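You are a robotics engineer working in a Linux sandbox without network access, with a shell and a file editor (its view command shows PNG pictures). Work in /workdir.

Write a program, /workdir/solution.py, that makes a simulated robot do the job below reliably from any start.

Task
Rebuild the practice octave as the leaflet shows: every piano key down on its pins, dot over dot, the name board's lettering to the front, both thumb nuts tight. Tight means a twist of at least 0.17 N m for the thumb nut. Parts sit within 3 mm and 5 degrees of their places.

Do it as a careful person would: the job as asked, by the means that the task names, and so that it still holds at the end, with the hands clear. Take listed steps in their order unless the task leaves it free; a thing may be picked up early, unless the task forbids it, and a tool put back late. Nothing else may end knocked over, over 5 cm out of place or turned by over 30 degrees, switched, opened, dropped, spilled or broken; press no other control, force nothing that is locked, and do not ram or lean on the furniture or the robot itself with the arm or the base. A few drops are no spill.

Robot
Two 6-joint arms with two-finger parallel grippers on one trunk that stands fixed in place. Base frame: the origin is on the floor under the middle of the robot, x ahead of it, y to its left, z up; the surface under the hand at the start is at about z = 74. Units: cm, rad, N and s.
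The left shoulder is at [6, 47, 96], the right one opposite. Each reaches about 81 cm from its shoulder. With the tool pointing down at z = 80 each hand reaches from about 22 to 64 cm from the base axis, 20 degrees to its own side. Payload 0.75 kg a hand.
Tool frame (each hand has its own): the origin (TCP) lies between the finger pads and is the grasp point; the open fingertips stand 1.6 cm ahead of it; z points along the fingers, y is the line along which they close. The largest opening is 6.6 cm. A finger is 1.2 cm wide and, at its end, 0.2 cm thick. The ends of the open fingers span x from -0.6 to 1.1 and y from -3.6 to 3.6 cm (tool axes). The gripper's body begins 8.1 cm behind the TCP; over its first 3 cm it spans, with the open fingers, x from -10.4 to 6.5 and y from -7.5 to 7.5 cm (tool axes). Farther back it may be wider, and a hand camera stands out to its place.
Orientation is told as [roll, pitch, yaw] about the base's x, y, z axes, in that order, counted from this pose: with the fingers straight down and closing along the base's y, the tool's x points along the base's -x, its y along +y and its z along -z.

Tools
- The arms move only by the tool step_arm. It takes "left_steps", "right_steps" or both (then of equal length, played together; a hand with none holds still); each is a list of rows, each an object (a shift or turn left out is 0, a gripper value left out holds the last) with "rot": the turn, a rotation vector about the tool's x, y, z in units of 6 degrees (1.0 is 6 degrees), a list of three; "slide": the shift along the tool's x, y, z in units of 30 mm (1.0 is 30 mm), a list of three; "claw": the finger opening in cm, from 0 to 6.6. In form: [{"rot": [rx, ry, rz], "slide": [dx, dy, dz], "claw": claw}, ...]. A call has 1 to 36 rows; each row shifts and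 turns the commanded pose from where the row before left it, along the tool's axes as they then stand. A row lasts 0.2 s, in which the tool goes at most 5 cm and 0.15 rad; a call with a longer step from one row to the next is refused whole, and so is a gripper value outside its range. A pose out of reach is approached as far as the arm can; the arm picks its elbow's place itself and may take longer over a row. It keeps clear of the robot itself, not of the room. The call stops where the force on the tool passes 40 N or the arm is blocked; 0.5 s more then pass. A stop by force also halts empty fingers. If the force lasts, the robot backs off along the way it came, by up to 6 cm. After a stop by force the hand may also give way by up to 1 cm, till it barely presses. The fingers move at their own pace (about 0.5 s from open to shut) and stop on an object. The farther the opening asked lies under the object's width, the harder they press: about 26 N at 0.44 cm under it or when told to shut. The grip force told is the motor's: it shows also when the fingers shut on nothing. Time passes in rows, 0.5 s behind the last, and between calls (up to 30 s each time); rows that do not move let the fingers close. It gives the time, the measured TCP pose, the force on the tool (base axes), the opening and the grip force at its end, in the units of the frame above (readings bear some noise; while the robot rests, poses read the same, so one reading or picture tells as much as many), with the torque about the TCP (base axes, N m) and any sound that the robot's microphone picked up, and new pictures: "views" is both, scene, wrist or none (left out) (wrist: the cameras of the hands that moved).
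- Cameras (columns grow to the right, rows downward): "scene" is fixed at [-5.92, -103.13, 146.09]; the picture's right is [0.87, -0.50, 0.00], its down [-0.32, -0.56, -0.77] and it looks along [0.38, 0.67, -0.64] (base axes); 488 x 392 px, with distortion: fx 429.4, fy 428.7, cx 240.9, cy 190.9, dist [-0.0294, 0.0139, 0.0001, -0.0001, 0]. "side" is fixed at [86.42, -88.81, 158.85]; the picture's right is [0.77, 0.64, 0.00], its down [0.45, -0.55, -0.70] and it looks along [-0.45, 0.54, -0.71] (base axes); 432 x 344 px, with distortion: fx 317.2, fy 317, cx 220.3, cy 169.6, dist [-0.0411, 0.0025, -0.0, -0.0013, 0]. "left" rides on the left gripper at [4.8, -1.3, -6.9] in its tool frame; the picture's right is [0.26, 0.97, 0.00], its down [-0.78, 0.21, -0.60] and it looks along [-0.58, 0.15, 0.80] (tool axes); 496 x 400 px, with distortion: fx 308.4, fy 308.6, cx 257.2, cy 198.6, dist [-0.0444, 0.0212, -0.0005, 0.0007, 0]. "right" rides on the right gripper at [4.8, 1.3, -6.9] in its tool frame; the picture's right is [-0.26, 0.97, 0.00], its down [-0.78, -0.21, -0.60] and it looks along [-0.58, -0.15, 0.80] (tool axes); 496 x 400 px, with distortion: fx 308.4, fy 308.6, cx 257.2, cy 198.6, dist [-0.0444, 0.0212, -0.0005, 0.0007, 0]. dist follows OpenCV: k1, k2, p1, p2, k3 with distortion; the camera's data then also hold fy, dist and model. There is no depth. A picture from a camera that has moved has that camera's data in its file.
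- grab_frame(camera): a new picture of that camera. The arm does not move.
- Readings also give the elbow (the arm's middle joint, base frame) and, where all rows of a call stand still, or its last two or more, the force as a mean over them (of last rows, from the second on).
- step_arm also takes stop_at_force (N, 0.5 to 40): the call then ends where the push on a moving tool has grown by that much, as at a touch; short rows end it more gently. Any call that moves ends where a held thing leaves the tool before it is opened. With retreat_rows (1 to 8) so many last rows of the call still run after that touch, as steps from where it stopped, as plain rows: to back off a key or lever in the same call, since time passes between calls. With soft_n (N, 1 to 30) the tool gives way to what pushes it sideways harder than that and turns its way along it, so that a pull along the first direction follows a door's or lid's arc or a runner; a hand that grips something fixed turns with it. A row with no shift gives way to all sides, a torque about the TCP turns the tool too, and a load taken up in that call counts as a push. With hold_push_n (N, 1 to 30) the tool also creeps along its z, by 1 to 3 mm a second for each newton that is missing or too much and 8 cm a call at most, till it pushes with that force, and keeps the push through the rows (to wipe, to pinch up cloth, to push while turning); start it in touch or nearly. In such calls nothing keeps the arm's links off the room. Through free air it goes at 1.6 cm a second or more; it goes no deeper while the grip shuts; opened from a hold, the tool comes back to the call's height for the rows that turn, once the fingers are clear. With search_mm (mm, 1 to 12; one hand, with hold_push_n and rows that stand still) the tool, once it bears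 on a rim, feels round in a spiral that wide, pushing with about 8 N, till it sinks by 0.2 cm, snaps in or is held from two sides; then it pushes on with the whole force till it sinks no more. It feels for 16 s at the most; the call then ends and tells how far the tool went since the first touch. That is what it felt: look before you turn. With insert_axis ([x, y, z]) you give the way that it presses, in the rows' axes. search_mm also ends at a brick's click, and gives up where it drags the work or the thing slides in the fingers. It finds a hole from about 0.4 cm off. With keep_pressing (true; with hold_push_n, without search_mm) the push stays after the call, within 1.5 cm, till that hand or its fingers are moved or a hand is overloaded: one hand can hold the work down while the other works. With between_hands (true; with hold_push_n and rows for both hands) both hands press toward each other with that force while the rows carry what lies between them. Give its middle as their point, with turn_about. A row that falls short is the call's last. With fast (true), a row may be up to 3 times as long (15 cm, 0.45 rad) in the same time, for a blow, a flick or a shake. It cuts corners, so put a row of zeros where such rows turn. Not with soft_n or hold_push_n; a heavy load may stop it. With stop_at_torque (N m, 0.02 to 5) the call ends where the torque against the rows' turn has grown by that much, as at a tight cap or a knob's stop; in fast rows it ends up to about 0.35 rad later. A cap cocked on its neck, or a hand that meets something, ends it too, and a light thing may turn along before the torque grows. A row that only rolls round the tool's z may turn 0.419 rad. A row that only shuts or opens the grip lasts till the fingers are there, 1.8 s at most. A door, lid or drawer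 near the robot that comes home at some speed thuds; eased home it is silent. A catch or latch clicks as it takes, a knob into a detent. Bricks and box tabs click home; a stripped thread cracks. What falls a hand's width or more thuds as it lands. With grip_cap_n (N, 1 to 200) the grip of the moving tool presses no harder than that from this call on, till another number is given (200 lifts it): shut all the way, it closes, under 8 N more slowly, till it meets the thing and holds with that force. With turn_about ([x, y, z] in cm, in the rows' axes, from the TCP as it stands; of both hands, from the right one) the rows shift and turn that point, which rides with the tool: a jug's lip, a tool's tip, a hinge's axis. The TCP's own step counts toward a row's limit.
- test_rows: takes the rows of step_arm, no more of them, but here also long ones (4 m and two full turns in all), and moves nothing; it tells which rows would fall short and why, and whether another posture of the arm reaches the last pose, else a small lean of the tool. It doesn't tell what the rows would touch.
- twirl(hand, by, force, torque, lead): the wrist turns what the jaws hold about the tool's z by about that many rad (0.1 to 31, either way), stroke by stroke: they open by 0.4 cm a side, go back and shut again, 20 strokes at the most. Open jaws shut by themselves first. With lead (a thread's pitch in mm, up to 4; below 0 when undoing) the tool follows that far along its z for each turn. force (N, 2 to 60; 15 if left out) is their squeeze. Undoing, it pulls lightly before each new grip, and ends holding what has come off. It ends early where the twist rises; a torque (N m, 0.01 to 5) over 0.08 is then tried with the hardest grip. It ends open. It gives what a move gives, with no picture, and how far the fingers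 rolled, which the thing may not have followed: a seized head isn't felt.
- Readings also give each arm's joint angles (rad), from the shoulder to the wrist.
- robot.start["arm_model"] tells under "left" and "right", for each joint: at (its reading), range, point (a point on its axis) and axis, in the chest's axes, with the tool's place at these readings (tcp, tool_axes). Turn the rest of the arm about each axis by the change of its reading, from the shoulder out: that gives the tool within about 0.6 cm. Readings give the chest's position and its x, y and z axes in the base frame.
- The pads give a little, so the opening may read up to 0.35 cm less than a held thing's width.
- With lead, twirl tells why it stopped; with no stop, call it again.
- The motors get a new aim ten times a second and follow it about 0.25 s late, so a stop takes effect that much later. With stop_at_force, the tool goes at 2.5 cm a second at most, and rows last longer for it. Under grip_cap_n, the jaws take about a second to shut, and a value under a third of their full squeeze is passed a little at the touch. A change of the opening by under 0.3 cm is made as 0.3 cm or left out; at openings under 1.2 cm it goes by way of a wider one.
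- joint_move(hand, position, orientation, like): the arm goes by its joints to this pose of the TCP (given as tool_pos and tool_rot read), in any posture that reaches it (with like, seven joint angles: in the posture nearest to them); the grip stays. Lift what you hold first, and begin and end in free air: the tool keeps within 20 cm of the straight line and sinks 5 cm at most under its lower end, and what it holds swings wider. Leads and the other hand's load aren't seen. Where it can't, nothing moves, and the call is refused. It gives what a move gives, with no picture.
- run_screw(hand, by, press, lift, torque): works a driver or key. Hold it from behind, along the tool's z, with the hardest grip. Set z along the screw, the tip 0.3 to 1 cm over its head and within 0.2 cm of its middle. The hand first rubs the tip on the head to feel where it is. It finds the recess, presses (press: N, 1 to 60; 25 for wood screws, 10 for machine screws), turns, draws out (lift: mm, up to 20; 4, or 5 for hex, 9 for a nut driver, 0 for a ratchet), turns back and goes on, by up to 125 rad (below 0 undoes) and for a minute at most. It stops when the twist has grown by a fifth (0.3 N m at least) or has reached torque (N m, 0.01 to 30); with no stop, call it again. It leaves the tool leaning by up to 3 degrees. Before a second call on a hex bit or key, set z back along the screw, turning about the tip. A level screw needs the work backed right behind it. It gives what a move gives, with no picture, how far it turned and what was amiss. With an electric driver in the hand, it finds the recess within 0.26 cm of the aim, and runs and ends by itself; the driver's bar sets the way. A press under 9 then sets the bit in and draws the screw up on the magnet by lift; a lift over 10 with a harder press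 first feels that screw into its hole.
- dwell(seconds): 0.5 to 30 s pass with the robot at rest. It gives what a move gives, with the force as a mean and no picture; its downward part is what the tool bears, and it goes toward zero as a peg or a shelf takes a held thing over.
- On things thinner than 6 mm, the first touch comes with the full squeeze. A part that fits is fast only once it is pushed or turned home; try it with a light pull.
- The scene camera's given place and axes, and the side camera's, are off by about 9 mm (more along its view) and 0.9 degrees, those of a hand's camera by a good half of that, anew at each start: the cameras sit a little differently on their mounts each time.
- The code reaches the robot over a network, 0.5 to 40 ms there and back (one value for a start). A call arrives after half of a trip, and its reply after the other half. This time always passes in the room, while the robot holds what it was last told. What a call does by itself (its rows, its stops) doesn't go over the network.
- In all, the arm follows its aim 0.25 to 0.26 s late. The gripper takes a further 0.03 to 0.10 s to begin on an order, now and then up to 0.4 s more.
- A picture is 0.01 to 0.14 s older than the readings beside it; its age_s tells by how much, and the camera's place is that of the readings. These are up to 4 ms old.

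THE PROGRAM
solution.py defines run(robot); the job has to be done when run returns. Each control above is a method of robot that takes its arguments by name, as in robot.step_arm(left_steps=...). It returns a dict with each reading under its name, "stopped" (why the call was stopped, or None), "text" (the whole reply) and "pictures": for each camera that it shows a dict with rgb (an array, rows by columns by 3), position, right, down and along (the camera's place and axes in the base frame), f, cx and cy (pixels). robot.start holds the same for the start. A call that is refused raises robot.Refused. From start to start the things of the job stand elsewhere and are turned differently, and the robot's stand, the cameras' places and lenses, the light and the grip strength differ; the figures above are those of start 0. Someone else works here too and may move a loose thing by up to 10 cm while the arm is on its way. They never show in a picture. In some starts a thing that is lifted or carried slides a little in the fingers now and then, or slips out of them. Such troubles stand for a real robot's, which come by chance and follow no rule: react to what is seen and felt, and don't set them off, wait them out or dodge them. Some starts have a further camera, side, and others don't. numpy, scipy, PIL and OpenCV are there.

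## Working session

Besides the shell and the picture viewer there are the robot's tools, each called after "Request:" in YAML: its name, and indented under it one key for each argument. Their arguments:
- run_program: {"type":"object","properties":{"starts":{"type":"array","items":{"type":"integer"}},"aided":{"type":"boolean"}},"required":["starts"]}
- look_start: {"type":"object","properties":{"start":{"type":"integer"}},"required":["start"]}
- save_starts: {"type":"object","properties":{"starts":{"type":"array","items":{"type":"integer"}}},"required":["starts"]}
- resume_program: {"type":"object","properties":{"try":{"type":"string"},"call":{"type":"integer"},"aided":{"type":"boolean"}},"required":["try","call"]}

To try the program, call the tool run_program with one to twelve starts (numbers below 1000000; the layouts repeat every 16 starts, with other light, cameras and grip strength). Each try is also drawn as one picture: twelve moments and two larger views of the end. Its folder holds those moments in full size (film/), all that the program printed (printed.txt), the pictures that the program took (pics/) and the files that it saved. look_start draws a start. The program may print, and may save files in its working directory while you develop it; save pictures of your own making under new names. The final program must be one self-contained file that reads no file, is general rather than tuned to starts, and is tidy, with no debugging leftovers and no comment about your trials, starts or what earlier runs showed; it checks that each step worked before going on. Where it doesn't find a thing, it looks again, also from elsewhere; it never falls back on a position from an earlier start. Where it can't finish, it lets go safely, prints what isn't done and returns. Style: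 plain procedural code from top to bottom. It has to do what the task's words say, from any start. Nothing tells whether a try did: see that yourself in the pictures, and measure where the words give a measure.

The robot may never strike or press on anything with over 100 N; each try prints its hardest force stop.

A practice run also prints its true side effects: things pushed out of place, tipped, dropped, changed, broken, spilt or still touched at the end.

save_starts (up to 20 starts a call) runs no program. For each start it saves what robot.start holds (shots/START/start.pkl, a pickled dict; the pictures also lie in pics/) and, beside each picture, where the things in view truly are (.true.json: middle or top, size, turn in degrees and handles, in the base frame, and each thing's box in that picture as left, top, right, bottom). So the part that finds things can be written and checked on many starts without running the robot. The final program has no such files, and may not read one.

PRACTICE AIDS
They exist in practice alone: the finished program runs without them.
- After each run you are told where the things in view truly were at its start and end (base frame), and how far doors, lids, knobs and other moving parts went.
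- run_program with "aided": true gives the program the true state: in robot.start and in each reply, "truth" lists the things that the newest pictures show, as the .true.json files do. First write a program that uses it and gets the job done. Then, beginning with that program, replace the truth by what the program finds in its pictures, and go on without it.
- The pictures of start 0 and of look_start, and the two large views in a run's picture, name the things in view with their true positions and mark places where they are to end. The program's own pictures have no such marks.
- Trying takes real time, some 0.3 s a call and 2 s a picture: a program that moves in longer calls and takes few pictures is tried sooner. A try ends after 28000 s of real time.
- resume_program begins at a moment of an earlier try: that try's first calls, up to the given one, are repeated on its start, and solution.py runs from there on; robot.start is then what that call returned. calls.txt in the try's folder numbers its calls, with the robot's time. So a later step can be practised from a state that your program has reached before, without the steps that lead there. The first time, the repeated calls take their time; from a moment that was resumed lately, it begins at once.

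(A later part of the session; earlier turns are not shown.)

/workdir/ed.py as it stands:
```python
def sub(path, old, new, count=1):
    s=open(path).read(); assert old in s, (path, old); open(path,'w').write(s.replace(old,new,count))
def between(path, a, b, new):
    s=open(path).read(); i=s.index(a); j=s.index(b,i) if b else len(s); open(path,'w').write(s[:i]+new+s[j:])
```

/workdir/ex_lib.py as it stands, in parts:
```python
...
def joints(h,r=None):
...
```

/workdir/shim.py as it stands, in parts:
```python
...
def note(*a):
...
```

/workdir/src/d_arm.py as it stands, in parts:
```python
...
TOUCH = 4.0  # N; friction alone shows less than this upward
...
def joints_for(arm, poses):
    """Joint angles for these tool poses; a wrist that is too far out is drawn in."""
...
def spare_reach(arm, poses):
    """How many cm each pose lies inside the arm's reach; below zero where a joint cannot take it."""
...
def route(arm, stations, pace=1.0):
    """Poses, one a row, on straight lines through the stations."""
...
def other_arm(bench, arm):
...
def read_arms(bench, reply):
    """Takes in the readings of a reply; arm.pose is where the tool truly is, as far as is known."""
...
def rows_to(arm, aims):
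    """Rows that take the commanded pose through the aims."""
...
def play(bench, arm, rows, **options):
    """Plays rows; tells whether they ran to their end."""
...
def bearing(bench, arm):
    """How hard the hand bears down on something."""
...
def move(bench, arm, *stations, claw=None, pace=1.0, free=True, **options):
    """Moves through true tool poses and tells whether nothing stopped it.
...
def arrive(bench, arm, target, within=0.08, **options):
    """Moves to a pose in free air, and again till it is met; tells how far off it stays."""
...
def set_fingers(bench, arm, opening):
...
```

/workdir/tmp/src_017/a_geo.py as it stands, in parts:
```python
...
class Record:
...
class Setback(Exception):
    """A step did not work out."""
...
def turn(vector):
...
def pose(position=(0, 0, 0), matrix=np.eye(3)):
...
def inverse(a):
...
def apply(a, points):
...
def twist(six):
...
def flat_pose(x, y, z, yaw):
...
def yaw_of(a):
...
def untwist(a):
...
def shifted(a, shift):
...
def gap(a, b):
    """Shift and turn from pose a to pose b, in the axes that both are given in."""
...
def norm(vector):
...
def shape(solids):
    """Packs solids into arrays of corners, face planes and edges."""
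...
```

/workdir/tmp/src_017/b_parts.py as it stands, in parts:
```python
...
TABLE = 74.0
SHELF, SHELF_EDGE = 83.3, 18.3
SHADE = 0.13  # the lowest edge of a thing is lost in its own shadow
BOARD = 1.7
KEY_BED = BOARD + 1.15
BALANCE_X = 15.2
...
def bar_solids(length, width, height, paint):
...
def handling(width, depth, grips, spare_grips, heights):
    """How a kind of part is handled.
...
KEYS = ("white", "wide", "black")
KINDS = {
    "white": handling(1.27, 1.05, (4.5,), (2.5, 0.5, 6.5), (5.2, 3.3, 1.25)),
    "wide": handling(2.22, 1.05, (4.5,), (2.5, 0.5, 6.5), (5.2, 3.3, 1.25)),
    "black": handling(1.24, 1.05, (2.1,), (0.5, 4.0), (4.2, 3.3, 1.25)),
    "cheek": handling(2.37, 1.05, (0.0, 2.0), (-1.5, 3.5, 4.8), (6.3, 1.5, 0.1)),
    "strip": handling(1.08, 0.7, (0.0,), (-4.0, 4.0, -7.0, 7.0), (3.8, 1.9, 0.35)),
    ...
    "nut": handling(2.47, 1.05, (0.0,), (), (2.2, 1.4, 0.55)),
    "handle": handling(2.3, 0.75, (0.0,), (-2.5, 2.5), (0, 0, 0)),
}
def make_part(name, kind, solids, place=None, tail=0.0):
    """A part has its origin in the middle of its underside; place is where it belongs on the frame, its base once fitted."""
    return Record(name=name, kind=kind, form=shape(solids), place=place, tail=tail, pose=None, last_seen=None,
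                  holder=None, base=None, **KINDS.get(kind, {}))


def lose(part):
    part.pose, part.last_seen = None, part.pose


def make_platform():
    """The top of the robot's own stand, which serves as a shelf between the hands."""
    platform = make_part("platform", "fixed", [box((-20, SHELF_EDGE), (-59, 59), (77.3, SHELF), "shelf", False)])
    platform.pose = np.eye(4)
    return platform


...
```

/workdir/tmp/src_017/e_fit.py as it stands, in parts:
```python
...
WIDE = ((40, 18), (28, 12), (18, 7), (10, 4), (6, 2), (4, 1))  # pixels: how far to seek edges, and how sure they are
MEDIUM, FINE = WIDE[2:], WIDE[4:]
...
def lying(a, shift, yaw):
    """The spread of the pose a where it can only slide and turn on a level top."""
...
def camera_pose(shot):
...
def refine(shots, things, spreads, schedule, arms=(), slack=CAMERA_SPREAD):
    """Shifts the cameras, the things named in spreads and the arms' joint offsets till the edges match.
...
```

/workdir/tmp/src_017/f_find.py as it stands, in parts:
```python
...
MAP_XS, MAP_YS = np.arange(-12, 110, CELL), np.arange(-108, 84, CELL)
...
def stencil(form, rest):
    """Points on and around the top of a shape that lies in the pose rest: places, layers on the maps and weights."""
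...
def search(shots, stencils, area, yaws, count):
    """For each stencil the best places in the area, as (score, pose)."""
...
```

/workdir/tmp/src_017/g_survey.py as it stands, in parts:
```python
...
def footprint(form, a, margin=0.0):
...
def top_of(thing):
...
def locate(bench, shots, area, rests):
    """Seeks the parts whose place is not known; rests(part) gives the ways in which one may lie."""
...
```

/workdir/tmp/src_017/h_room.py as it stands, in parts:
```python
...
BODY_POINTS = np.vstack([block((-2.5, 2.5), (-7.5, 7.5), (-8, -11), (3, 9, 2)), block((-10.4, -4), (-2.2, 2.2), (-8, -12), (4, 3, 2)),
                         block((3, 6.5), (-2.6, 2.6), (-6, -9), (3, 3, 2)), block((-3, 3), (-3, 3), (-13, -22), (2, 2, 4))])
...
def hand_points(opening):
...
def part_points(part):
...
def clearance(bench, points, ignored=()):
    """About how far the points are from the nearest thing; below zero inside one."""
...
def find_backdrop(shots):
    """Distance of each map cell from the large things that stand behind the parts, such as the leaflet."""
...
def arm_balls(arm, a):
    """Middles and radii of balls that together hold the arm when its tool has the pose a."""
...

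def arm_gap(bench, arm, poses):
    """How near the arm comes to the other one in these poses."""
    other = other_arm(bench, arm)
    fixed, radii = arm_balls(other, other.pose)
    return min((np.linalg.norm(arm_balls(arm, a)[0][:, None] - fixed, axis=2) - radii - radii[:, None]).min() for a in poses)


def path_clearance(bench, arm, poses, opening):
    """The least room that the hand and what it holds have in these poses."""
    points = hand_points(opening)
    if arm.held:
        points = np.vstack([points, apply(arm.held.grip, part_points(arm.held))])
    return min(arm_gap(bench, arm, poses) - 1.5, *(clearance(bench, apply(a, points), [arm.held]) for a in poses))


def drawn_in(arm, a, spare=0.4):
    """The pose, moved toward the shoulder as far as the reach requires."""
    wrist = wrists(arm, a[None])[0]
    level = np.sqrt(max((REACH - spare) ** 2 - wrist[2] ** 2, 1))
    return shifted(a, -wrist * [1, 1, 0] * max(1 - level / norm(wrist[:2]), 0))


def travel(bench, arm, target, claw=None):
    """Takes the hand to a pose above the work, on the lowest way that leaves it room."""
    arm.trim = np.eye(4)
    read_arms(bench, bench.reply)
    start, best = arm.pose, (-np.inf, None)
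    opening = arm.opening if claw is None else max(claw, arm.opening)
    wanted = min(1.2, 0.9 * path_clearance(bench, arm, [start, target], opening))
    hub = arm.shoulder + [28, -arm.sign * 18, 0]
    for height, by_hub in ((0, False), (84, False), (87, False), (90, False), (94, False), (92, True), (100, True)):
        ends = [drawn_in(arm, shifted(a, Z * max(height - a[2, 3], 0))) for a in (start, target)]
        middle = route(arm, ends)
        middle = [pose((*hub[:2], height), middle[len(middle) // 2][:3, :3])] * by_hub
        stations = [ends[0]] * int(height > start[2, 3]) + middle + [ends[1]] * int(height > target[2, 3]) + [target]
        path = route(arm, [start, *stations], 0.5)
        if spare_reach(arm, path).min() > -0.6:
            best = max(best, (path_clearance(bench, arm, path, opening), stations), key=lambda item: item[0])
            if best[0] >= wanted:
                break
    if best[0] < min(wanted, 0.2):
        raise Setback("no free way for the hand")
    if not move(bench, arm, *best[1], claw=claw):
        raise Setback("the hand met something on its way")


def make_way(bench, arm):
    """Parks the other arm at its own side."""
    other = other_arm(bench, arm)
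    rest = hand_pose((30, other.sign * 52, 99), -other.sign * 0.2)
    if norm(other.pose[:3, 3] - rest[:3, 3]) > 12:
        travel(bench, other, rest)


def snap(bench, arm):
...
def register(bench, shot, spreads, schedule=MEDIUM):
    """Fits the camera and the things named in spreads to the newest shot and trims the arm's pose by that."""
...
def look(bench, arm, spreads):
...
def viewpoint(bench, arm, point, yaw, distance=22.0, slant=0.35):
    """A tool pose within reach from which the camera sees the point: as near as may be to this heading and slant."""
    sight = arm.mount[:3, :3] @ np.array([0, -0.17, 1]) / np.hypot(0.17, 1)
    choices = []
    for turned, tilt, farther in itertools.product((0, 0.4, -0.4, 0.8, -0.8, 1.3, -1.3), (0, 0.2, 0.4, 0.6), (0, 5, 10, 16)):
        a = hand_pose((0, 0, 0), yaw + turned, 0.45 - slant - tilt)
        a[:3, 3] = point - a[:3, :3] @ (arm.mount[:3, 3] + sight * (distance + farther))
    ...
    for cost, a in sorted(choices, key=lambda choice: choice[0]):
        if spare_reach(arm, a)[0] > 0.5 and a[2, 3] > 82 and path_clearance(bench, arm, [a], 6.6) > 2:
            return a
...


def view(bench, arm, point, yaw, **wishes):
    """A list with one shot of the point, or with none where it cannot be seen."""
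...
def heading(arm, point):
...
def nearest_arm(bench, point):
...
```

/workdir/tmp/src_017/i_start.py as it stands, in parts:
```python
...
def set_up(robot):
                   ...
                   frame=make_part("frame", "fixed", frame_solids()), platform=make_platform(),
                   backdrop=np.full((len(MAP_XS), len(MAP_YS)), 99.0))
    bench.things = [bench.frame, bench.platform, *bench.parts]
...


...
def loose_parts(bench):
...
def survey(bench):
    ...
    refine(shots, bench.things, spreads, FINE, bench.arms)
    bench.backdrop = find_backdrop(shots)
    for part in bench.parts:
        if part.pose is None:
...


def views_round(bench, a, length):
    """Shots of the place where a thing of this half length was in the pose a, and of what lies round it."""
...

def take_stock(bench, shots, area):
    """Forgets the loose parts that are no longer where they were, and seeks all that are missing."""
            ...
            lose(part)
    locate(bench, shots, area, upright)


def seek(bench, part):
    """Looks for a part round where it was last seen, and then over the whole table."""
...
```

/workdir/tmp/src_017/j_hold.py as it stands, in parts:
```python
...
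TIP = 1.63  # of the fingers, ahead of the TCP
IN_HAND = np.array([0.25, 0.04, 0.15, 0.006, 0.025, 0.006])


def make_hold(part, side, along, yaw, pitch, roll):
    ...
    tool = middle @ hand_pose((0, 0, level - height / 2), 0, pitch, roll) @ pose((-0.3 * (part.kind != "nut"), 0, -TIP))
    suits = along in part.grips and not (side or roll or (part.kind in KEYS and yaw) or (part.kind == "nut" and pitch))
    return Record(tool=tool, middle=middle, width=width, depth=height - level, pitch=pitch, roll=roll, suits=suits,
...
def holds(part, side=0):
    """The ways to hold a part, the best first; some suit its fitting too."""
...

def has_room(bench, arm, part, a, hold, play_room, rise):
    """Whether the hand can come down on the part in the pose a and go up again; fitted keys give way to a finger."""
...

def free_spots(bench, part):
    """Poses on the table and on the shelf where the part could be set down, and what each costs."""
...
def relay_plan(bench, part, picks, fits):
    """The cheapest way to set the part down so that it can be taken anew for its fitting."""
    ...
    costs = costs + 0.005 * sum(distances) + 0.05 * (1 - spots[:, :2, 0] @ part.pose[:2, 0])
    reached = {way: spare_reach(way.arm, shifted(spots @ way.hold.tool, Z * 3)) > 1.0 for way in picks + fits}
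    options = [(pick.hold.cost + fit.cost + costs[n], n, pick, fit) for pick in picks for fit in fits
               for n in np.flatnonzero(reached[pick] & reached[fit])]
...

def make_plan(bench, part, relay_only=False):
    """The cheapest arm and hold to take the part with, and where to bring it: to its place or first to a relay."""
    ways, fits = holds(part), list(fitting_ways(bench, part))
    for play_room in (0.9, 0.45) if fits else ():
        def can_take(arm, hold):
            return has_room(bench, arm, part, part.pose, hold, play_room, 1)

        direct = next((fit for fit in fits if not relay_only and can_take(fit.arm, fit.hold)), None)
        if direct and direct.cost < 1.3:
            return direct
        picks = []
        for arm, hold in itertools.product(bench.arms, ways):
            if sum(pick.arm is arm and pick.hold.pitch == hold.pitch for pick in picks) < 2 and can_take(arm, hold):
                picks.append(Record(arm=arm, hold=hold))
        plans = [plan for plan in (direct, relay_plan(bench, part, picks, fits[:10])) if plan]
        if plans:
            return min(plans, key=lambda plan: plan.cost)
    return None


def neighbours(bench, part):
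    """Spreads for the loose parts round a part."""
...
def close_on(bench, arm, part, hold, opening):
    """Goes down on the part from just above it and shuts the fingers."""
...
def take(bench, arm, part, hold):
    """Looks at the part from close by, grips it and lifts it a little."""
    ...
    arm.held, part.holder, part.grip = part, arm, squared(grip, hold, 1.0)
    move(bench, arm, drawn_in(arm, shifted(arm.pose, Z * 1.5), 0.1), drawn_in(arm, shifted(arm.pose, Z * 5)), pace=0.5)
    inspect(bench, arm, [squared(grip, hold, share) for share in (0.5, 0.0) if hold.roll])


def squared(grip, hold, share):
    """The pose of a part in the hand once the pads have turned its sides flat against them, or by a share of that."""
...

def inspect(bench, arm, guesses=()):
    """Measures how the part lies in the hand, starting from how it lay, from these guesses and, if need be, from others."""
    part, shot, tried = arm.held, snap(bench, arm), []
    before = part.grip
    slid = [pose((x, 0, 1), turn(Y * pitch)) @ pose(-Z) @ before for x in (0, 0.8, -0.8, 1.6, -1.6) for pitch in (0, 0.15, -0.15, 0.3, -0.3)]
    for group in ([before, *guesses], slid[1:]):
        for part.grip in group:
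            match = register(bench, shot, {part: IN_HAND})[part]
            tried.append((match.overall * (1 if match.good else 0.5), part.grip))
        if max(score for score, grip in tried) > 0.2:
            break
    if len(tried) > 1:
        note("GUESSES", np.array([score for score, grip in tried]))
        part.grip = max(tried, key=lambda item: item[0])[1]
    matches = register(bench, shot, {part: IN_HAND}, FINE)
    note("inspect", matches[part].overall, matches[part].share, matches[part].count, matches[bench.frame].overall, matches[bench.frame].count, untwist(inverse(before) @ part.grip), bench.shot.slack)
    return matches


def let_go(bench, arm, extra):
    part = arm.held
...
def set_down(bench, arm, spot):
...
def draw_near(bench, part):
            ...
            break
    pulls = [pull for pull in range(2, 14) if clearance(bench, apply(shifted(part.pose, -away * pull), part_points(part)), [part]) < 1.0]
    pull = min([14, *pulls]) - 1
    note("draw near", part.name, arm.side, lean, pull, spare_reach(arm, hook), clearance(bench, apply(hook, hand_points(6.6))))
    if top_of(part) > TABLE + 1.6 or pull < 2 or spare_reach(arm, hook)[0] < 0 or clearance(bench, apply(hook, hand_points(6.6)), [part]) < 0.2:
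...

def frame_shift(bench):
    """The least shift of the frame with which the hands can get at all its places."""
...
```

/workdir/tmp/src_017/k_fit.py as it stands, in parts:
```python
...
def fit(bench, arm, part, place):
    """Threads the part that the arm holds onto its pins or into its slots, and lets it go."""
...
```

```bash
cd /workdir; python - <<'E'
from ed import *
p='src/b_parts.py'
sub(p,'''    "handle": handling(2.3, 0.75, (0.0,), (-2.5, 2.5), (0, 0, 0)),''','''    "handle": handling(0.9, 0.8, (0.0,), (-2.5, 2.5, -5.0, 5.0), (0, 0, 0)),''')
sub(p,'''    return Record(name=name, kind=kind, form=shape(solids), place=place, tail=tail, pose=None, last_seen=None,
                  holder=None, base=None, **KINDS.get(kind, {}))''','''    return Record(name=name, kind=kind, solids=solids, form=shape(solids), place=place, tail=tail, pose=None,
                  last_seen=None, holder=None, base=None, done=False, **KINDS.get(kind, {}))''')
sub(p,'''    part.pose, part.last_seen = None, part.pose
''','''    part.pose, part.last_seen, part.base, part.done = None, part.pose, None, False
''')

p='src/h_room.py'
between(p,'def path_clearance','def drawn_in','''def room_at(bench, arm, poses, opening):
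    """The room that the hand and what it holds have in each of these poses."""
    points = hand_points(opening)
    if arm.held:
        points = np.vstack([points, apply(arm.held.grip, part_points(arm.held))])
    return np.array([min(arm_gap(bench, arm, a) - 1.5, clearance(bench, apply(a, points), [arm.held])) for a in poses])


''')
between(p,'def arm_gap','def room_at','''def arm_gap(bench, arm, a):
    """How near the arm comes to the other one when its tool has the pose a."""
    other = other_arm(bench, arm)
    fixed, radii = arm_balls(other, other.pose)
    return (np.linalg.norm(arm_balls(arm, a)[0][:, None] - fixed, axis=2) - radii - radii[:, None]).min()


''')
between(p,'def travel','def make_way','''def ways_to(arm, target):
    """Lists of stations from where the hand is to the target, the low and short ones first."""
    hub = arm.shoulder + [28, -arm.sign * 18, 0]
    for aside in (0 * X, 3 * X, -3 * X, 3 * Y, -3 * Y):
        start = drawn_in(arm, shifted(arm.pose, aside), 0.1)
        for height, by_hub in ((0, False), (84, False), (87, False), (90, False), (94, False), (92, True), (100, True)):
            ends = [drawn_in(arm, shifted(a, Z * max(height - a[2, 3], 0))) for a in (start, target)]
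            middle = route(arm, ends)
            middle = pose((*hub[:2], height), middle[len(middle) // 2][:3, :3])
            stations = ((start, aside.any()), (ends[0], height > start[2, 3]), (middle, by_hub), (ends[1], height > target[2, 3]))
            yield [a for a, needed in stations if needed] + [target]


def travel(bench, arm, target, claw=None):
    """Takes the hand to a pose above the work, on the lowest way that leaves it room, and a load more room."""
    arm.trim = np.eye(4)
    read_arms(bench, bench.reply)
    ends, best = np.array([arm.pose, target]), (-np.inf, -np.inf, None)
    opening = arm.opening if claw is None else max(claw, arm.opening)
    at_ends = room_at(bench, arm, ends, opening)
    for number, stations in enumerate(ways_to(arm, target)):
        if best[1] >= 0 or (number == 7 and best[0] >= 0):
            break
        path = route(arm, [arm.pose, *stations], 0.5)
        if spare_reach(arm, path).min() > -0.6:
            room, away = room_at(bench, arm, path, opening), np.linalg.norm(path[:, None, :2, 3] - ends[:, :2, 3], axis=2)
            wanted = np.minimum((at_ends - 0.1 * np.abs(at_ends) - 0.1 + 0.25 * away).min(1), 2.5 if arm.held else 1.2)
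            lack = min((room - np.minimum(wanted, 0.3)).min(), 0)
            best = max(best, (lack, (room - wanted).min(), stations), key=lambda item: item[:2])
    if best[0] < 0:
        raise Setback("there is no free way for the hand")
    if not move(bench, arm, *best[2], claw=claw):
        raise Setback("the hand met something on its way")


''')
sub(p,'path_clearance(bench, arm, [a], 6.6) > 2','room_at(bench, arm, [a], 6.6)[0] > 2')

p='src/i_start.py'
sub(p,'''                   backdrop=np.full((len(MAP_XS), len(MAP_YS)), 99.0))''','''                   backdrop=np.full((len(MAP_XS), len(MAP_YS)), 99.0), doubt=None, least_match=0.15)''')
sub(p,'''    bench.backdrop = find_backdrop(shots)
''','''    bench.backdrop, bench.home = find_backdrop(shots), bench.frame.pose
''')
sub(p,'''def views_round(''','''def place_frame(bench, a):
    bench.frame.pose = a
    for part in bench.parts:
        if part.base:
            part.pose = a @ part.place


def check_frame(bench, match):
    if match.count > 200 and match.overall < bench.least_match:
        bench.doubt = match.overall
        raise Setback("the frame does not look as it should")


def seek_frame(bench):
    """Finds the frame anew, with what is on it, near where it was."""
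    frame, before = bench.frame, bench.frame.pose
    middle = apply(before, (12, 0, BOARD))
    solids = frame.solids + [Record(points=apply(part.place, item.points), paint=item.paint, traced=False)
                             for part in bench.parts if part.base for item in part.solids]
    pattern, area = stencil(shape(solids), pose(Z * TABLE)), [(value - 15, value + 15) for value in before[:2, 3]]
    arms = sorted((arm for arm in bench.arms if not arm.held), key=lambda arm: norm(middle - arm.shoulder))
    for arm, distance in itertools.product(arms, (28, 38)):
        shots = [shot for turned in (0, -0.8, 0.8) for shot in view(bench, arm, middle, heading(arm, middle) + turned, distance)]
        tried = []
        for score, a in [(0, before), *search(shots, [pattern], area, yaw_of(before) + np.arange(-0.6, 0.61, 0.04), 1)[0]]:
            place_frame(bench, a)
            match = refine([Record(**vars(shot)) for shot in shots], bench.things, {frame: lying(a, 1, 0.05)}, WIDE)[frame]
            tried.append((min(match.overall, 1.3 * match.share), frame.pose))
        score, a = max(tried, key=lambda item: item[0])
        note("frame sought", [s for s, a in tried], gap(before, a))
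        place_frame(bench, a if score > 0.25 else before)
        if score > 0.25:
            unmoved = bench.doubt and norm(gap(before, a) * [1, 1, 1, 20, 20, 20]) < 0.4
            bench.least_match, bench.doubt = 0.7 * bench.doubt if unmoved else 0.15, None
            return take_stock(bench, shots, [(value - 30, value + 30) for value in middle[:2]])
    raise Setback("the frame is not in sight")


def views_round(''')
sub(p,'''    locate(bench, shots, area, upright)


def seek(''','''    if any(part.pose is None for part in bench.parts):
        locate(bench, shots, area, upright)


def seek(''')

p='src/j_hold.py'
sub(p,'''IN_HAND = np.array([0.25, 0.04, 0.15, 0.006, 0.025, 0.006])
''','''IN_HAND = np.array([0.25, 0.04, 0.15, 0.006, 0.025, 0.006])
NUT_IN_HAND = np.array([0.2, 0.04, 0.15, 0.003, 0.003, 0.001])
''')
sub(p,'''    suits = along in part.grips and not (side or roll or (part.kind in KEYS and yaw) or (part.kind == "nut" and pitch))''',
'''    suits = along in part.grips and not (side or roll or (part.kind in KEYS and yaw))
    suits = suits and abs(pitch) <= (0 if part.kind == "nut" else 0.45)''')
between(p,'def has_room','def free_spots','''def has_room(bench, arm, part, a, hold, play_room, rise, spare=0.15):
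    """Whether the hand can come down on the part in the pose a and go up again; fitted keys give way to a finger."""
    tool = a @ hold.tool
    if spare_reach(arm, [tool, shifted(tool, Z * rise)]).min() < spare:
        return False
    points = apply(tool, hand_points(hold.width + play_room))
    body = points[-len(BODY_POINTS):]
    if body[:, 2].min() < TABLE + 1.2 or points[:, 2].min() < TABLE + 0.1:
        return False
    soft = [key for key in bench.parts if key.kind in KEYS and key.base and part.kind == "strip"]
    return (clearance(bench, points, [part, *soft]) > 0.1 and clearance(bench, body, [part]) > 0.9
            and clearance(bench, points - tool[:3, 2] * 2.5, [part]) > 0.1)


def strain(arm, tool):
    """The cost of a pose for which the arm is nearly stretched out, since it is unsteady there."""
    return 0.6 * max(1.5 - spare_reach(arm, tool)[0], 0)


def fitting_ways(bench, part, spare=0.15):
    """The arms and holds with which the part can be put in its place; place is on the frame."""
    places = [part.place @ flat_pose(0, 0, 0, yaw) for yaw in (0, np.pi)[:1 + (part.kind in ("strip", "rail"))]]
    lowest = Z * (part.drop + 0.35 * (part.kind == "strip"))
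    for hold, arm, place in itertools.product([hold for hold in holds(part) if hold.suits], bench.arms, places):
        a = shifted(bench.frame.pose @ place, lowest)
        if has_room(bench, arm, part, a, hold, 0.4, part.entry, spare):
            cost = hold.cost + abs(hold.pitch) + 2 * strain(arm, a @ hold.tool)
            yield Record(arm=arm, hold=hold, cost=cost, place=place, relay=None)


''')
sub(p,'''spare_reach(way.arm, shifted(spots @ way.hold.tool, Z * 3)) > 1.0''','''spare_reach(way.arm, shifted(spots @ way.hold.tool, Z * 3)) > 1.5''')
sub(p,'''options = [(pick.hold.cost + fit.cost''','''options = [(pick.cost + fit.cost''')
between(p,'def make_plan','def neighbours','''def make_plan(bench, part, relay_only=False):
    """The cheapest arm and hold to take the part with, and where to bring it: to its place or first to a relay."""
    fits = sorted(fitting_ways(bench, part), key=lambda way: way.cost)
    for play_room in (0.9, 0.45) if fits else ():
        plans = [Record(**{**vars(fit), "cost": fit.cost + strain(fit.arm, part.pose @ fit.hold.tool)}) for fit in fits[:40]
                 if not relay_only and has_room(bench, fit.arm, part, part.pose, fit.hold, play_room, 1)]
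        if not any(plan.cost < 1.3 for plan in plans):
            picks = []
            for arm, hold in itertools.product(bench.arms, holds(part)):
                if (sum(pick.arm is arm and pick.hold.pitch == hold.pitch for pick in picks) < 2
                        and has_room(bench, arm, part, part.pose, hold, play_room, 1)):
                    picks.append(Record(arm=arm, hold=hold, cost=hold.cost + strain(arm, part.pose @ hold.tool)))
            plans += filter(None, [relay_plan(bench, part, picks, fits[:10])])
        if plans:
            return min(plans, key=lambda plan: plan.cost)
    return None


''')
sub(p,'''    move(bench, arm, drawn_in(arm, shifted(arm.pose, Z * 1.5), 0.1), drawn_in(arm, shifted(arm.pose, Z * 5)), pace=0.5)
    inspect(bench, arm, [squared(grip, hold, share) for share in (0.5, 0.0) if hold.roll])
''','''    part.base, part.done, part.match = None, False, 0.0
    lift(bench, arm)
    guesses = [squared(grip, hold, share) for share in (0.5, 0.0) if hold.roll]
    inspect(bench, arm, guesses + [slid(part.grip, 0, pitch) for pitch in (0.13, -0.13, 0.26, -0.26)])


def lift(bench, arm):
    """Raises what the hand has gripped; what lies under the shelf's edge is first drawn out along its length."""
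    part, steps = arm.held, [Z * 1.5, Z * 5]
    under = SHELF_EDGE + 1.2 - footprint(part.form, part.pose)[:, 0, 0].min()
    if under > 0 and part.pose[2, 3] < SHELF - 1:
        along = part.pose[:3, 0] * [1, 1, 0]
        out = under * (along / along[0] if abs(along[0]) > 0.6 else X)
        rise = Z * np.clip(SHELF_UNDERSIDE - 0.8 - top_of(part), 0.1, 0.7)
        steps = [rise, rise + out, Z * 5 + out]
    move(bench, arm, *(drawn_in(arm, shifted(arm.pose, step), 0.1 + step[2] / 16) for step in steps), pace=0.5)


def slid(grip, along, pitch):
    """The pose of a part in the hand after it has slid and turned between the pads."""
    return pose((along, 0, 1), turn(Y * pitch)) @ pose(-Z) @ grip
''')
between(p,'def inspect','def let_go','''def inspect(bench, arm, guesses=()):
    """Measures how the part lies in the hand, starting from how it lay, from these guesses and, if need be, from others."""
    part, shot, tried = arm.held, snap(bench, arm), []
    before, spreads = part.grip, {part: NUT_IN_HAND if part.kind == "nut" else IN_HAND}
    others = [slid(before, along, pitch) for along in (0, 0.8, -0.8, 1.6, -1.6) for pitch in (0, 0.15, -0.15, 0.3, -0.3)]
    for group in ([before, *guesses], others[1:]):
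        for part.grip in group:
            match = register(bench, shot, spreads)[part]
            tried.append((match.overall * (1 if match.good else 0.6) * (0.9 if tried else 1), part.grip))
        if max(score for score, grip in tried) > max(0.22, 0.68 * part.match):
            break
    part.match, part.grip = max(tried, key=lambda item: item[0])
    if part.grip is not tried[0][1] or len(tried) > 9: note("GUESSES", len(tried), tried[0][0], part.match)
    matches = register(bench, shot, spreads, FINE if part.grip is tried[-1][1] else MEDIUM)
    note("inspect", matches[part].overall, matches[part].share, matches[part].count, matches[bench.frame].overall, matches[bench.frame].count, untwist(inverse(before) @ part.grip), bench.shot.slack)
    return matches


''')
sub(p,'''    pulls = [pull for pull in range(2, 14) if clearance(bench, apply(shifted(part.pose, -away * pull), part_points(part)), [part]) < 1.0]
    pull = min([14, *pulls]) - 1
''','''    moving = np.vstack([apply(part.pose, part_points(part)), apply(hook, hand_points(6.6))])
    pull = next((pull for pull in range(1, 13) if clearance(bench, moving - away * (pull + 1.8), [part]) < 0.6), 13)
''')
between(p,'def frame_shift',None,'''def in_the_way(bench, shift):
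    """The loose parts that the frame would come too near if it were shifted."""
    outline = footprint(bench.frame.form, shifted(bench.frame.pose, shift), 1.2)
    return [part for part in loose_parts(bench) if cv2.intersectConvexConvex(outline, footprint(part.form, part.pose))[0] > 0]


def within_reach(bench, shift, spare):
    """Whether the hands could get at all open places, with so much reach to spare, if the frame were shifted about so."""
    before = bench.frame.pose
    for error in (-0.4, 0.4) if shift.any() else (0,):
        place_frame(bench, shifted(before, shift + X * error))
        reached = all(next(fitting_ways(bench, part, spare), None) for part in reversed(bench.parts) if not part.base)
        place_frame(bench, before)
        if not reached:
            return False
    return True


def frame_shift(bench):
    """The least shift of the frame with which the hands can get at its places well; it stays near where it stood."""
    back = (bench.home - bench.frame.pose)[:3, 3] * [1, 1, 0]
    shifts = [back + (x, y, 0) for x in np.arange(-3.5, 3.6, 0.5) for y in np.arange(-3, 3.1) if np.hypot(x, y) < 3.7]
    shifts = sorted((shift for shift in shifts if norm(shift) > 0.8), key=lambda shift: norm(shift) + len(in_the_way(bench, shift)))
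    for spare in (2.2, 1.5, 0.9, 0.5):
        if within_reach(bench, np.zeros(3), max(spare - 0.8, 0.3)):
            break
        for shift in shifts:
            if within_reach(bench, shift, spare):
                return shift
    return np.zeros(3)


def clear_way(bench, shift):
    """Lays the parts elsewhere that the frame would run into."""
    before = bench.frame.pose
    for part in in_the_way(bench, shift):
        place_frame(bench, shifted(before, shift))
        plan = make_plan(bench, part, True)
        place_frame(bench, before)
        if plan:
            take(bench, plan.arm, part, plan.hold)
            set_down(bench, plan.arm, plan.relay)


def shift_frame(bench, shift):
    """Takes the frame by the rail in its middle and draws it along the table."""
    handle = make_part("frame", "handle", bar_solids(8, 0.9, KEY_BED - BOARD, "board"))
    handle.pose = bench.frame.pose @ flat_pose(BALANCE_X, 0, BOARD, np.pi / 2)
    ways = ((arm, hold) for hold in holds(handle) for arm in bench.arms if not hold.roll
            and has_room(bench, arm, handle, handle.pose, hold, 1.5, 3, 1.5)
            and spare_reach(arm, shifted(handle.pose, shift) @ hold.tool)[0] > 1.5)
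    arm, hold = next(ways, (None, None))
    note("frame shift", shift, arm and arm.side, arm and hold.pitch)
    if arm is None:
        raise Setback("the hands cannot get at the frame")
    make_way(bench, arm)
    travel(bench, arm, drawn_in(arm, handle.pose @ hold.tool @ pose(-Z * 4)), claw=2.4)
    check_frame(bench, look(bench, arm, {})[bench.frame])
    arrive(bench, arm, handle.pose @ hold.tool @ pose(-Z * 1.5), 0.2)
    close_on(bench, arm, handle, hold, 2.4)
    gripped = arm.pose
    move(bench, arm, shifted(gripped, shift), pace=0.1, free=False)
    short = (shift - (arm.pose - gripped)[:3, 3]) * [1, 1, 0]
    if 0.2 < norm(short) < 1.5:
        move(bench, arm, shifted(gripped, shift + short), pace=0.1, free=False)
    note("dragged", short, gap(gripped, arm.pose), bench.reply[arm.side + "_contact_force"])
    place_frame(bench, shifted(bench.frame.pose, (arm.pose - gripped)[:3, 3] * [1, 1, 0]))
    move(bench, arm, arm.pose, free=False)
    set_fingers(bench, arm, 2.4)
    move(bench, arm, drawn_in(arm, arm.pose @ pose(-Z * 5)), pace=0.6)
    seek_frame(bench)
''')
p='src/b_parts.py'
sub(p,'SHELF, SHELF_EDGE = 83.3, 18.3','SHELF, SHELF_UNDERSIDE, SHELF_EDGE = 83.3, 77.3, 18.3')
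sub(p,'(77.3, SHELF)','(SHELF_UNDERSIDE, SHELF)')
E
cat t_plan.py tp.sh; grep -h checked runs/017_start{20,21,28,30,31}/notes.txt | awk '{print $4}' | sort -n | head -8 | tr '\n' ' '
```

```text
from dev import *
class Stop(Exception): pass
import dev
def mw(*a): raise Stop
dev.make_way=mw
N=[]
dev.note=lambda *a: N.append(a)
for st in eval(sys.argv[1]):
    s,bench,shots=pickle.load(open(f'tmp/loc{st}.pkl','rb')); t=time.time()
    bench.backdrop=find_backdrop(shots)
    for a in bench.arms: a.trim=np.eye(4)
    out=[]
    new=make_parts()
    for p,q in zip(bench.parts,new): q.pose=p.pose
    f=bench.frame.pose; bench.frame=make_part('frame','fixed',frame_solids()); bench.frame.pose=f; bench.platform=make_platform()
    bench.parts=new; bench.things=[bench.frame,bench.platform,*new]
    for kind in ("black", "cheek", "nut"):
        alike = [part for part in bench.parts if part.kind == kind]
        for part, a in zip(alike, sorted((part.pose for part in alike), key=lambda a: -a[1, 3])): part.pose = a
    sh=frame_shift(bench)
    try: sh.any() and (N.append((0,'clear')), clear_way(bench,sh), shift_frame(bench,sh))
    except Stop: bench.frame.pose=shifted(f,sh); out.append(str(N[-1][1:]))
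    for p in bench.parts:
        if p.pose is None: out.append(p.kind+':-'); continue
        if p.kind=='name' and p.pose[1,0]<0: p.pose=p.pose@flat_pose(0,0,0,np.pi)
        pl=make_plan(bench,p)
        if pl is None:
            try: draw_near(bench,p)
            except (Stop,Setback) as e: out.append(repr(e)+str(N[-1][2:]))
        if pl is None or pl.hold.roll: out.append(f'roll{pl and pl.hold.roll}')
        if p.kind not in KEYS or pl is None: out.append(f'{p.kind[:2]}:'+(f'NONE{untwist(p.pose)[[0,1,5]].round(1)}' if pl is None else f"{pl.arm.side[0]}{'' if pl.relay is None else '^' if pl.relay[2,3]>80 else '*'}{pl.cost:.1f}"))
        p.pose=bench.frame.pose@p.place; p.base=bench.frame
    print(st,round(time.time()-t),' '.join(out))
OMP_NUM_THREADS=1 python t_plan.py "range(8)" > tmp/p1.txt & OMP_NUM_THREADS=1 python t_plan.py "range(8,16)" > tmp/p2.txt; wait; cat tmp/p1.txt tmp/p2.txt
0.0 0.33 0.35 0.35 0.36 0.37 0.38 0.39 
```

```bash
cd /workdir; grep -B3 "checked 0.0 " runs/017_start{20,21,28,30,31}/notes.txt | cut -c1-170; python - <<'E'
from ed import *
p='src/h_room.py'
between(p,'def register','def viewpoint','''def trim_by(bench, shot):
    """Corrects the arm's pose by what was learnt from its newest shot."""
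    shot.arm.trim = camera_pose(shot) @ inverse(camera_pose(shot) @ inverse(twist(shot.slack)))
    read_arms(bench, bench.reply)
    bench.shot = shot


def look(bench, arm, spreads):
    """Takes a picture and fits the camera and the things named in spreads to it."""
    shot = snap(bench, arm)
    matches = refine([shot], bench.things, spreads, MEDIUM)
    trim_by(bench, shot)
    return matches


''')
p='src/j_hold.py'
between(p,'def inspect','def let_go','''def inspect(bench, arm, guesses=()):
    """Measures how the part lies in the hand, starting from how it lay, from these guesses and, if need be, from others."""
    part, shot, tried = arm.held, snap(bench, arm), []
    before, spreads = part.grip, {part: NUT_IN_HAND if part.kind == "nut" else IN_HAND}
    others = [slid(before, along, pitch) for along in (0, 0.8, -0.8, 1.6, -1.6) for pitch in (0, 0.15, -0.15, 0.3, -0.3)]
    for group in ([before, *guesses], others[1:]):
        for part.grip in group:
            matches = refine([shot], bench.things, spreads, MEDIUM)
            score = matches[part].overall * (1 if matches[part].good else 0.6)
            tried.append((score * (0.9 if tried else 1), part.grip, shot.slack, matches))
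        if max(item[0] for item in tried) > max(0.22, 0.68 * part.match):
            break
    part.match, part.grip, shot.slack, matches = max(tried, key=lambda item: item[0])
    trim_by(bench, shot)
    if part.grip is not tried[0][1] or len(tried) > 9: note("GUESSES", len(tried), tried[0][0], part.match)
    note("inspect", matches[part].overall, matches[part].share, matches[part].count, matches[bench.frame].overall, matches[bench.frame].count, untwist(inverse(before) @ part.grip), bench.shot.slack)
    return matches


''')
E
cat > src/k_fit.py <<'E'


# ---------------------------------------------------------------- fitting the parts

LENGTHWISE = np.array([0.5, 0.03, 0.1, 0.004, 0.02, 0.006])
ON_PINS = np.array([0.1, 0.1, 0.5, 0.02, 0.04, 0.01])
ON_STUD = np.array([0.03, 0.03, 0.4, 0.01, 0.01, 1e-3])
PROBES = ((0, 0), (0, 0), (0.1, 0), (-0.1, 0), (0, 0.12), (0, -0.12), (0.2, 0), (-0.2, 0))
THREAD_PITCH, THREAD_START = 0.1, 0.63
STROKE, TIGHT = 2.3, 0.32  # rad each way; N m as read, the wrist's friction included


def sidestep(bench, part):
    """A shift that keeps the part off its neighbours till it is down by its pins."""
    y = part.place[1, 3]
    shifts = {"cheek": (-0.8, 0.05 * y, 0), "strip": (-0.8, 0, 0), "white": (0, -0.04 * y, 0), "wide": (0, -0.04 * y, 0)}
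    return bench.frame.pose[:3, :3] @ shifts.get(part.kind, (0, 0, 0))


def call_helper(bench, arm, part):
    """Brings the free hand's camera to where it sees an end of the long part that the arm holds over its place."""
    helper = other_arm(bench, arm)
    point = apply(bench.frame.pose, part.place[:3, 3] + (0, helper.sign * 8, part.entry))
    a = viewpoint(bench, helper, point, -helper.sign * 0.5, distance=20, slant=0.7)
    if a is None:
        return None
    travel(bench, helper, a, claw=6.6)
    return helper


def measure(bench, arm, hold, helper=None):
    """Measures the held part against the frame, and makes sure that neither has shifted much."""
    part = arm.held
    check_frame(bench, inspect(bench, arm)[bench.frame])
    if helper:
        before = part.pose
        matches = look(bench, helper, {part: LENGTHWISE})
        note("helper", matches[part].overall, matches[part].share, matches[part].count, matches[bench.frame].overall, matches[bench.frame].count, untwist(inverse(before) @ part.pose), bench.shot.slack)
    slip = untwist(part.grip @ hold.tool)
    if norm(slip[3:]) > 0.12 or norm(slip[:3]) > 2 or (hold.tool[2, 3] - inverse(part.grip)[2, 3]) < 0.3 - hold.depth:
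        note("slip", slip)
        raise Setback(f"the {part.name} has slid in the hand")


def fit(bench, arm, hold, place):
    """Threads the part that the arm holds onto its pins or into its slots."""
    def over(height, aside=0):
        return shifted(bench.frame.pose @ place, Z * height + aside) @ inverse(part.grip)

    part = arm.held
    aside, allowed = sidestep(bench, part), {"strip": 0.6, "nut": 0.2}.get(part.kind, 0.45)
    travel(bench, arm, drawn_in(arm, over(part.clear + 0.4, aside)))
    helper = call_helper(bench, arm, part) if part.kind in ("strip", "name", "rail") else None
    measure(bench, arm, hold, helper)
    if part.clear > part.entry + 1:
        arrive(bench, arm, drawn_in(arm, over(part.clear, aside)), 0.25)
        arrive(bench, arm, drawn_in(arm, over(part.entry + 0.1, aside), 0.1), 0.25, pace=0.5)
        measure(bench, arm, hold)
    for probe in PROBES:
        aside = np.r_[probe, 0]
        arrive(bench, arm, over(part.entry, aside), 0.12, pace=0.5)
        measure(bench, arm, hold, helper)
        if max(np.abs(gap(over(part.entry, aside) @ part.grip, part.pose)) * [1, 1, 0.4, 12, 12, 12]) > 0.1:
            arrive(bench, arm, over(part.entry, aside), 0.1)
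        note("hover", gap(bench.frame.pose @ place, part.pose), bearing(bench, arm))
        for height in (*[part.entry - 1] * (part.entry - 1 > part.drop), part.drop, part.drop - 0.2):
            above = gap(bench.frame.pose @ place, part.pose)[2] - part.drop
            if bearing(bench, arm) < TOUCH and above > allowed / 2:
                move(bench, arm, over(height, aside), pace=0.12, free=False)
                note("down", gap(bench.frame.pose @ place, part.pose), bench.reply[arm.side + "_contact_force"])
        measure(bench, arm, hold, helper)
        error = gap(bench.frame.pose @ place, part.pose)
        note("threaded", error, bench.reply[arm.side + "_contact_force"])
        if error[2] < part.drop + allowed and norm(error[:2]) < 0.4 and norm(error[3:5]) < 0.04:
            return
        move(bench, arm, shifted(arm.pose, Z * (part.entry - error[2])), pace=0.3)
    raise Setback(f"the {part.name} does not go in")


def withdraw(bench, arm):
    move(bench, arm, drawn_in(arm, shifted(arm.pose, Z * 6)), pace=0.5)


def nut_grip(bench, arm, nut, height, angle):
    """The tool's pose on a nut that stands so far above its seat, with the wrist's last joint at this angle."""
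    a = shifted(bench.frame.pose @ nut.place, Z * height) @ holds(nut)[0].tool
    return a @ twist(np.r_[0, 0, 0, Z * (angle - joints_for(arm, a)[0, 5])])


def stroke(bench, arm, nut, height):
    """Turns the nut in the hand as far as the wrist goes and lets it go; tells whether it came tight."""
    lead = THREAD_PITCH * STROKE / np.pi
    ended = move(bench, arm, nut_grip(bench, arm, nut, height - lead, STROKE), pace=1.25, free=False, stop_at_torque=0.12)
    note("turned", arm.joints[5], bench.reply[arm.side + "_contact_force"], bench.reply[arm.side + "_moment"])
    twists = []
    while not ended and height < 0.22 and len(twists) < 14 and arm.joints[5] < 2.85 and min(twists[-2:] or [0]) < TIGHT:
        play(bench, arm, rows_to(arm, [arm.aim @ twist(np.r_[0, 0, 0, Z * 0.04])]) + [{}])
        twists.append(bench.reply[arm.side + "_moment"][2])
    if twists: note("tight", twists, arm.opening)
    let_go(bench, arm, 1.4)
    return sum(value > TIGHT - 0.04 for value in twists) > 1


def nut_height(bench, arm, nut, height):
    """With the open fingers round the nut, looks how far it stands above its seat."""
    for angle in (-STROKE, 0, STROKE):
        arrive(bench, arm, nut_grip(bench, arm, nut, height, angle), 0.4, pace=1.25)
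        nut.pose = shifted(bench.frame.pose @ nut.place, Z * height)
        matches = look(bench, arm, {nut: ON_STUD})
        error = gap(bench.frame.pose @ nut.place, nut.pose)
        note("nut", error, matches[nut].overall, matches[nut].share, matches[nut].count, matches[bench.frame].overall, bench.shot.slack)
        check_frame(bench, matches[bench.frame])
        if matches[nut].overall > 0.24 and norm(error[:2]) < 0.25:
            return error[2]
    lose(nut)
    raise Setback("the thumb nut is not on its stud")


def tighten(bench, nut, height):
    """Runs a nut that is on its stud down stroke by stroke, and turns it tight."""
    arm = max(bench.arms, key=lambda arm: spare_reach(arm, nut_grip(bench, arm, nut, 0, 0))[0])
    if norm(arm.pose[:3, 3] - nut.pose[:3, 3]) > 3:
        make_way(bench, arm)
        travel(bench, arm, drawn_in(arm, nut_grip(bench, arm, nut, 4, -STROKE)), claw=nut.width + 1.4)
        check_frame(bench, look(bench, arm, {})[bench.frame])
    for number in range(18):
        height = nut_height(bench, arm, nut, height)
        arrive(bench, arm, nut_grip(bench, arm, nut, height, -STROKE), 0.1, pace=1.25)
        set_fingers(bench, arm, 0)
        arm.held, nut.holder, nut.grip = nut, arm, inverse(arm.pose) @ nut.pose
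        if number > 3 and height > THREAD_START + 0.1:
            nut.base = None
            raise Setback("the thumb nut does not take its thread")
        if stroke(bench, arm, nut, height - 0.1 * (height > THREAD_START - 0.05)):
            return withdraw(bench, arm)
    raise Setback("the thumb nut does not get tight")


def standing(bench, part):
    """Looks at a part's place from aslant; gives how far the part's two ends stand above it, or None where it is not there."""
    frame = bench.frame
    point = apply(frame.pose, part.place[:3, 3] + Z * 1.5 - X * 7 * (part.kind in KEYS))
    for yaw, slant in ((0.0, 0.7), (-0.5, 0.5), (0.5, 0.5)):
        part.pose, part.base = frame.pose @ part.place, frame
        shots = view(bench, nearest_arm(bench, point), point, yaw, distance=19, slant=slant)
        check_frame(bench, refine(shots, bench.things, {frame: lying(frame.pose, 0.3, 0.02)}, MEDIUM)[frame]) if shots else None
        match = refine(shots, bench.things, {part: ON_PINS}, MEDIUM)[part] if shots else None
        if match:
            ends = apply(inverse(frame.pose @ part.place) @ part.pose, [X * part.form.low[0], X * part.form.high[0]])
            note("checked", match.overall, match.share, match.count, gap(frame.pose @ part.place, part.pose), ends[:, 2], untwist(frame.pose), [s.slack for s in shots])
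            if match.overall > 0.24 and np.abs(ends[:, 1]).max() < 0.4:
                return ends[:, 2], shots
    return None, []
E
```

```text
runs/017_start30/notes.txt-[560 t=1035] inspect 0.65 0.41 165.0 0.29 803.0 [-0.037 -0.018 -0.061 -0.002  0.    -0.   ] [-0.094 -0.035  0.099  0.002 -0.002 -0.002]
runs/017_start30/notes.txt-[561 t=1037] helper 0.48 0.22 49.0 0.47 679.0 [ 0.349  0.004 -0.052 -0.    -0.007 -0.001] [-0.048  0.18  -0.026 -0.001 -0.003 -0.003]
runs/017_start30/notes.txt-[561 t=1037] threaded [ 0.02   0.231  0.367  0.004 -0.001 -0.001] [0.6, -1.0, 0.0]
runs/017_start30/notes.txt:[566 t=1049] checked 0.0 0.0 0.0 [0. 0. 0. 0. 0. 0.] [ 0. -0.] [ 25.699 -14.947  74.     -0.      0.     -0.008] [array([-0.038, -0.115,  0.041
```

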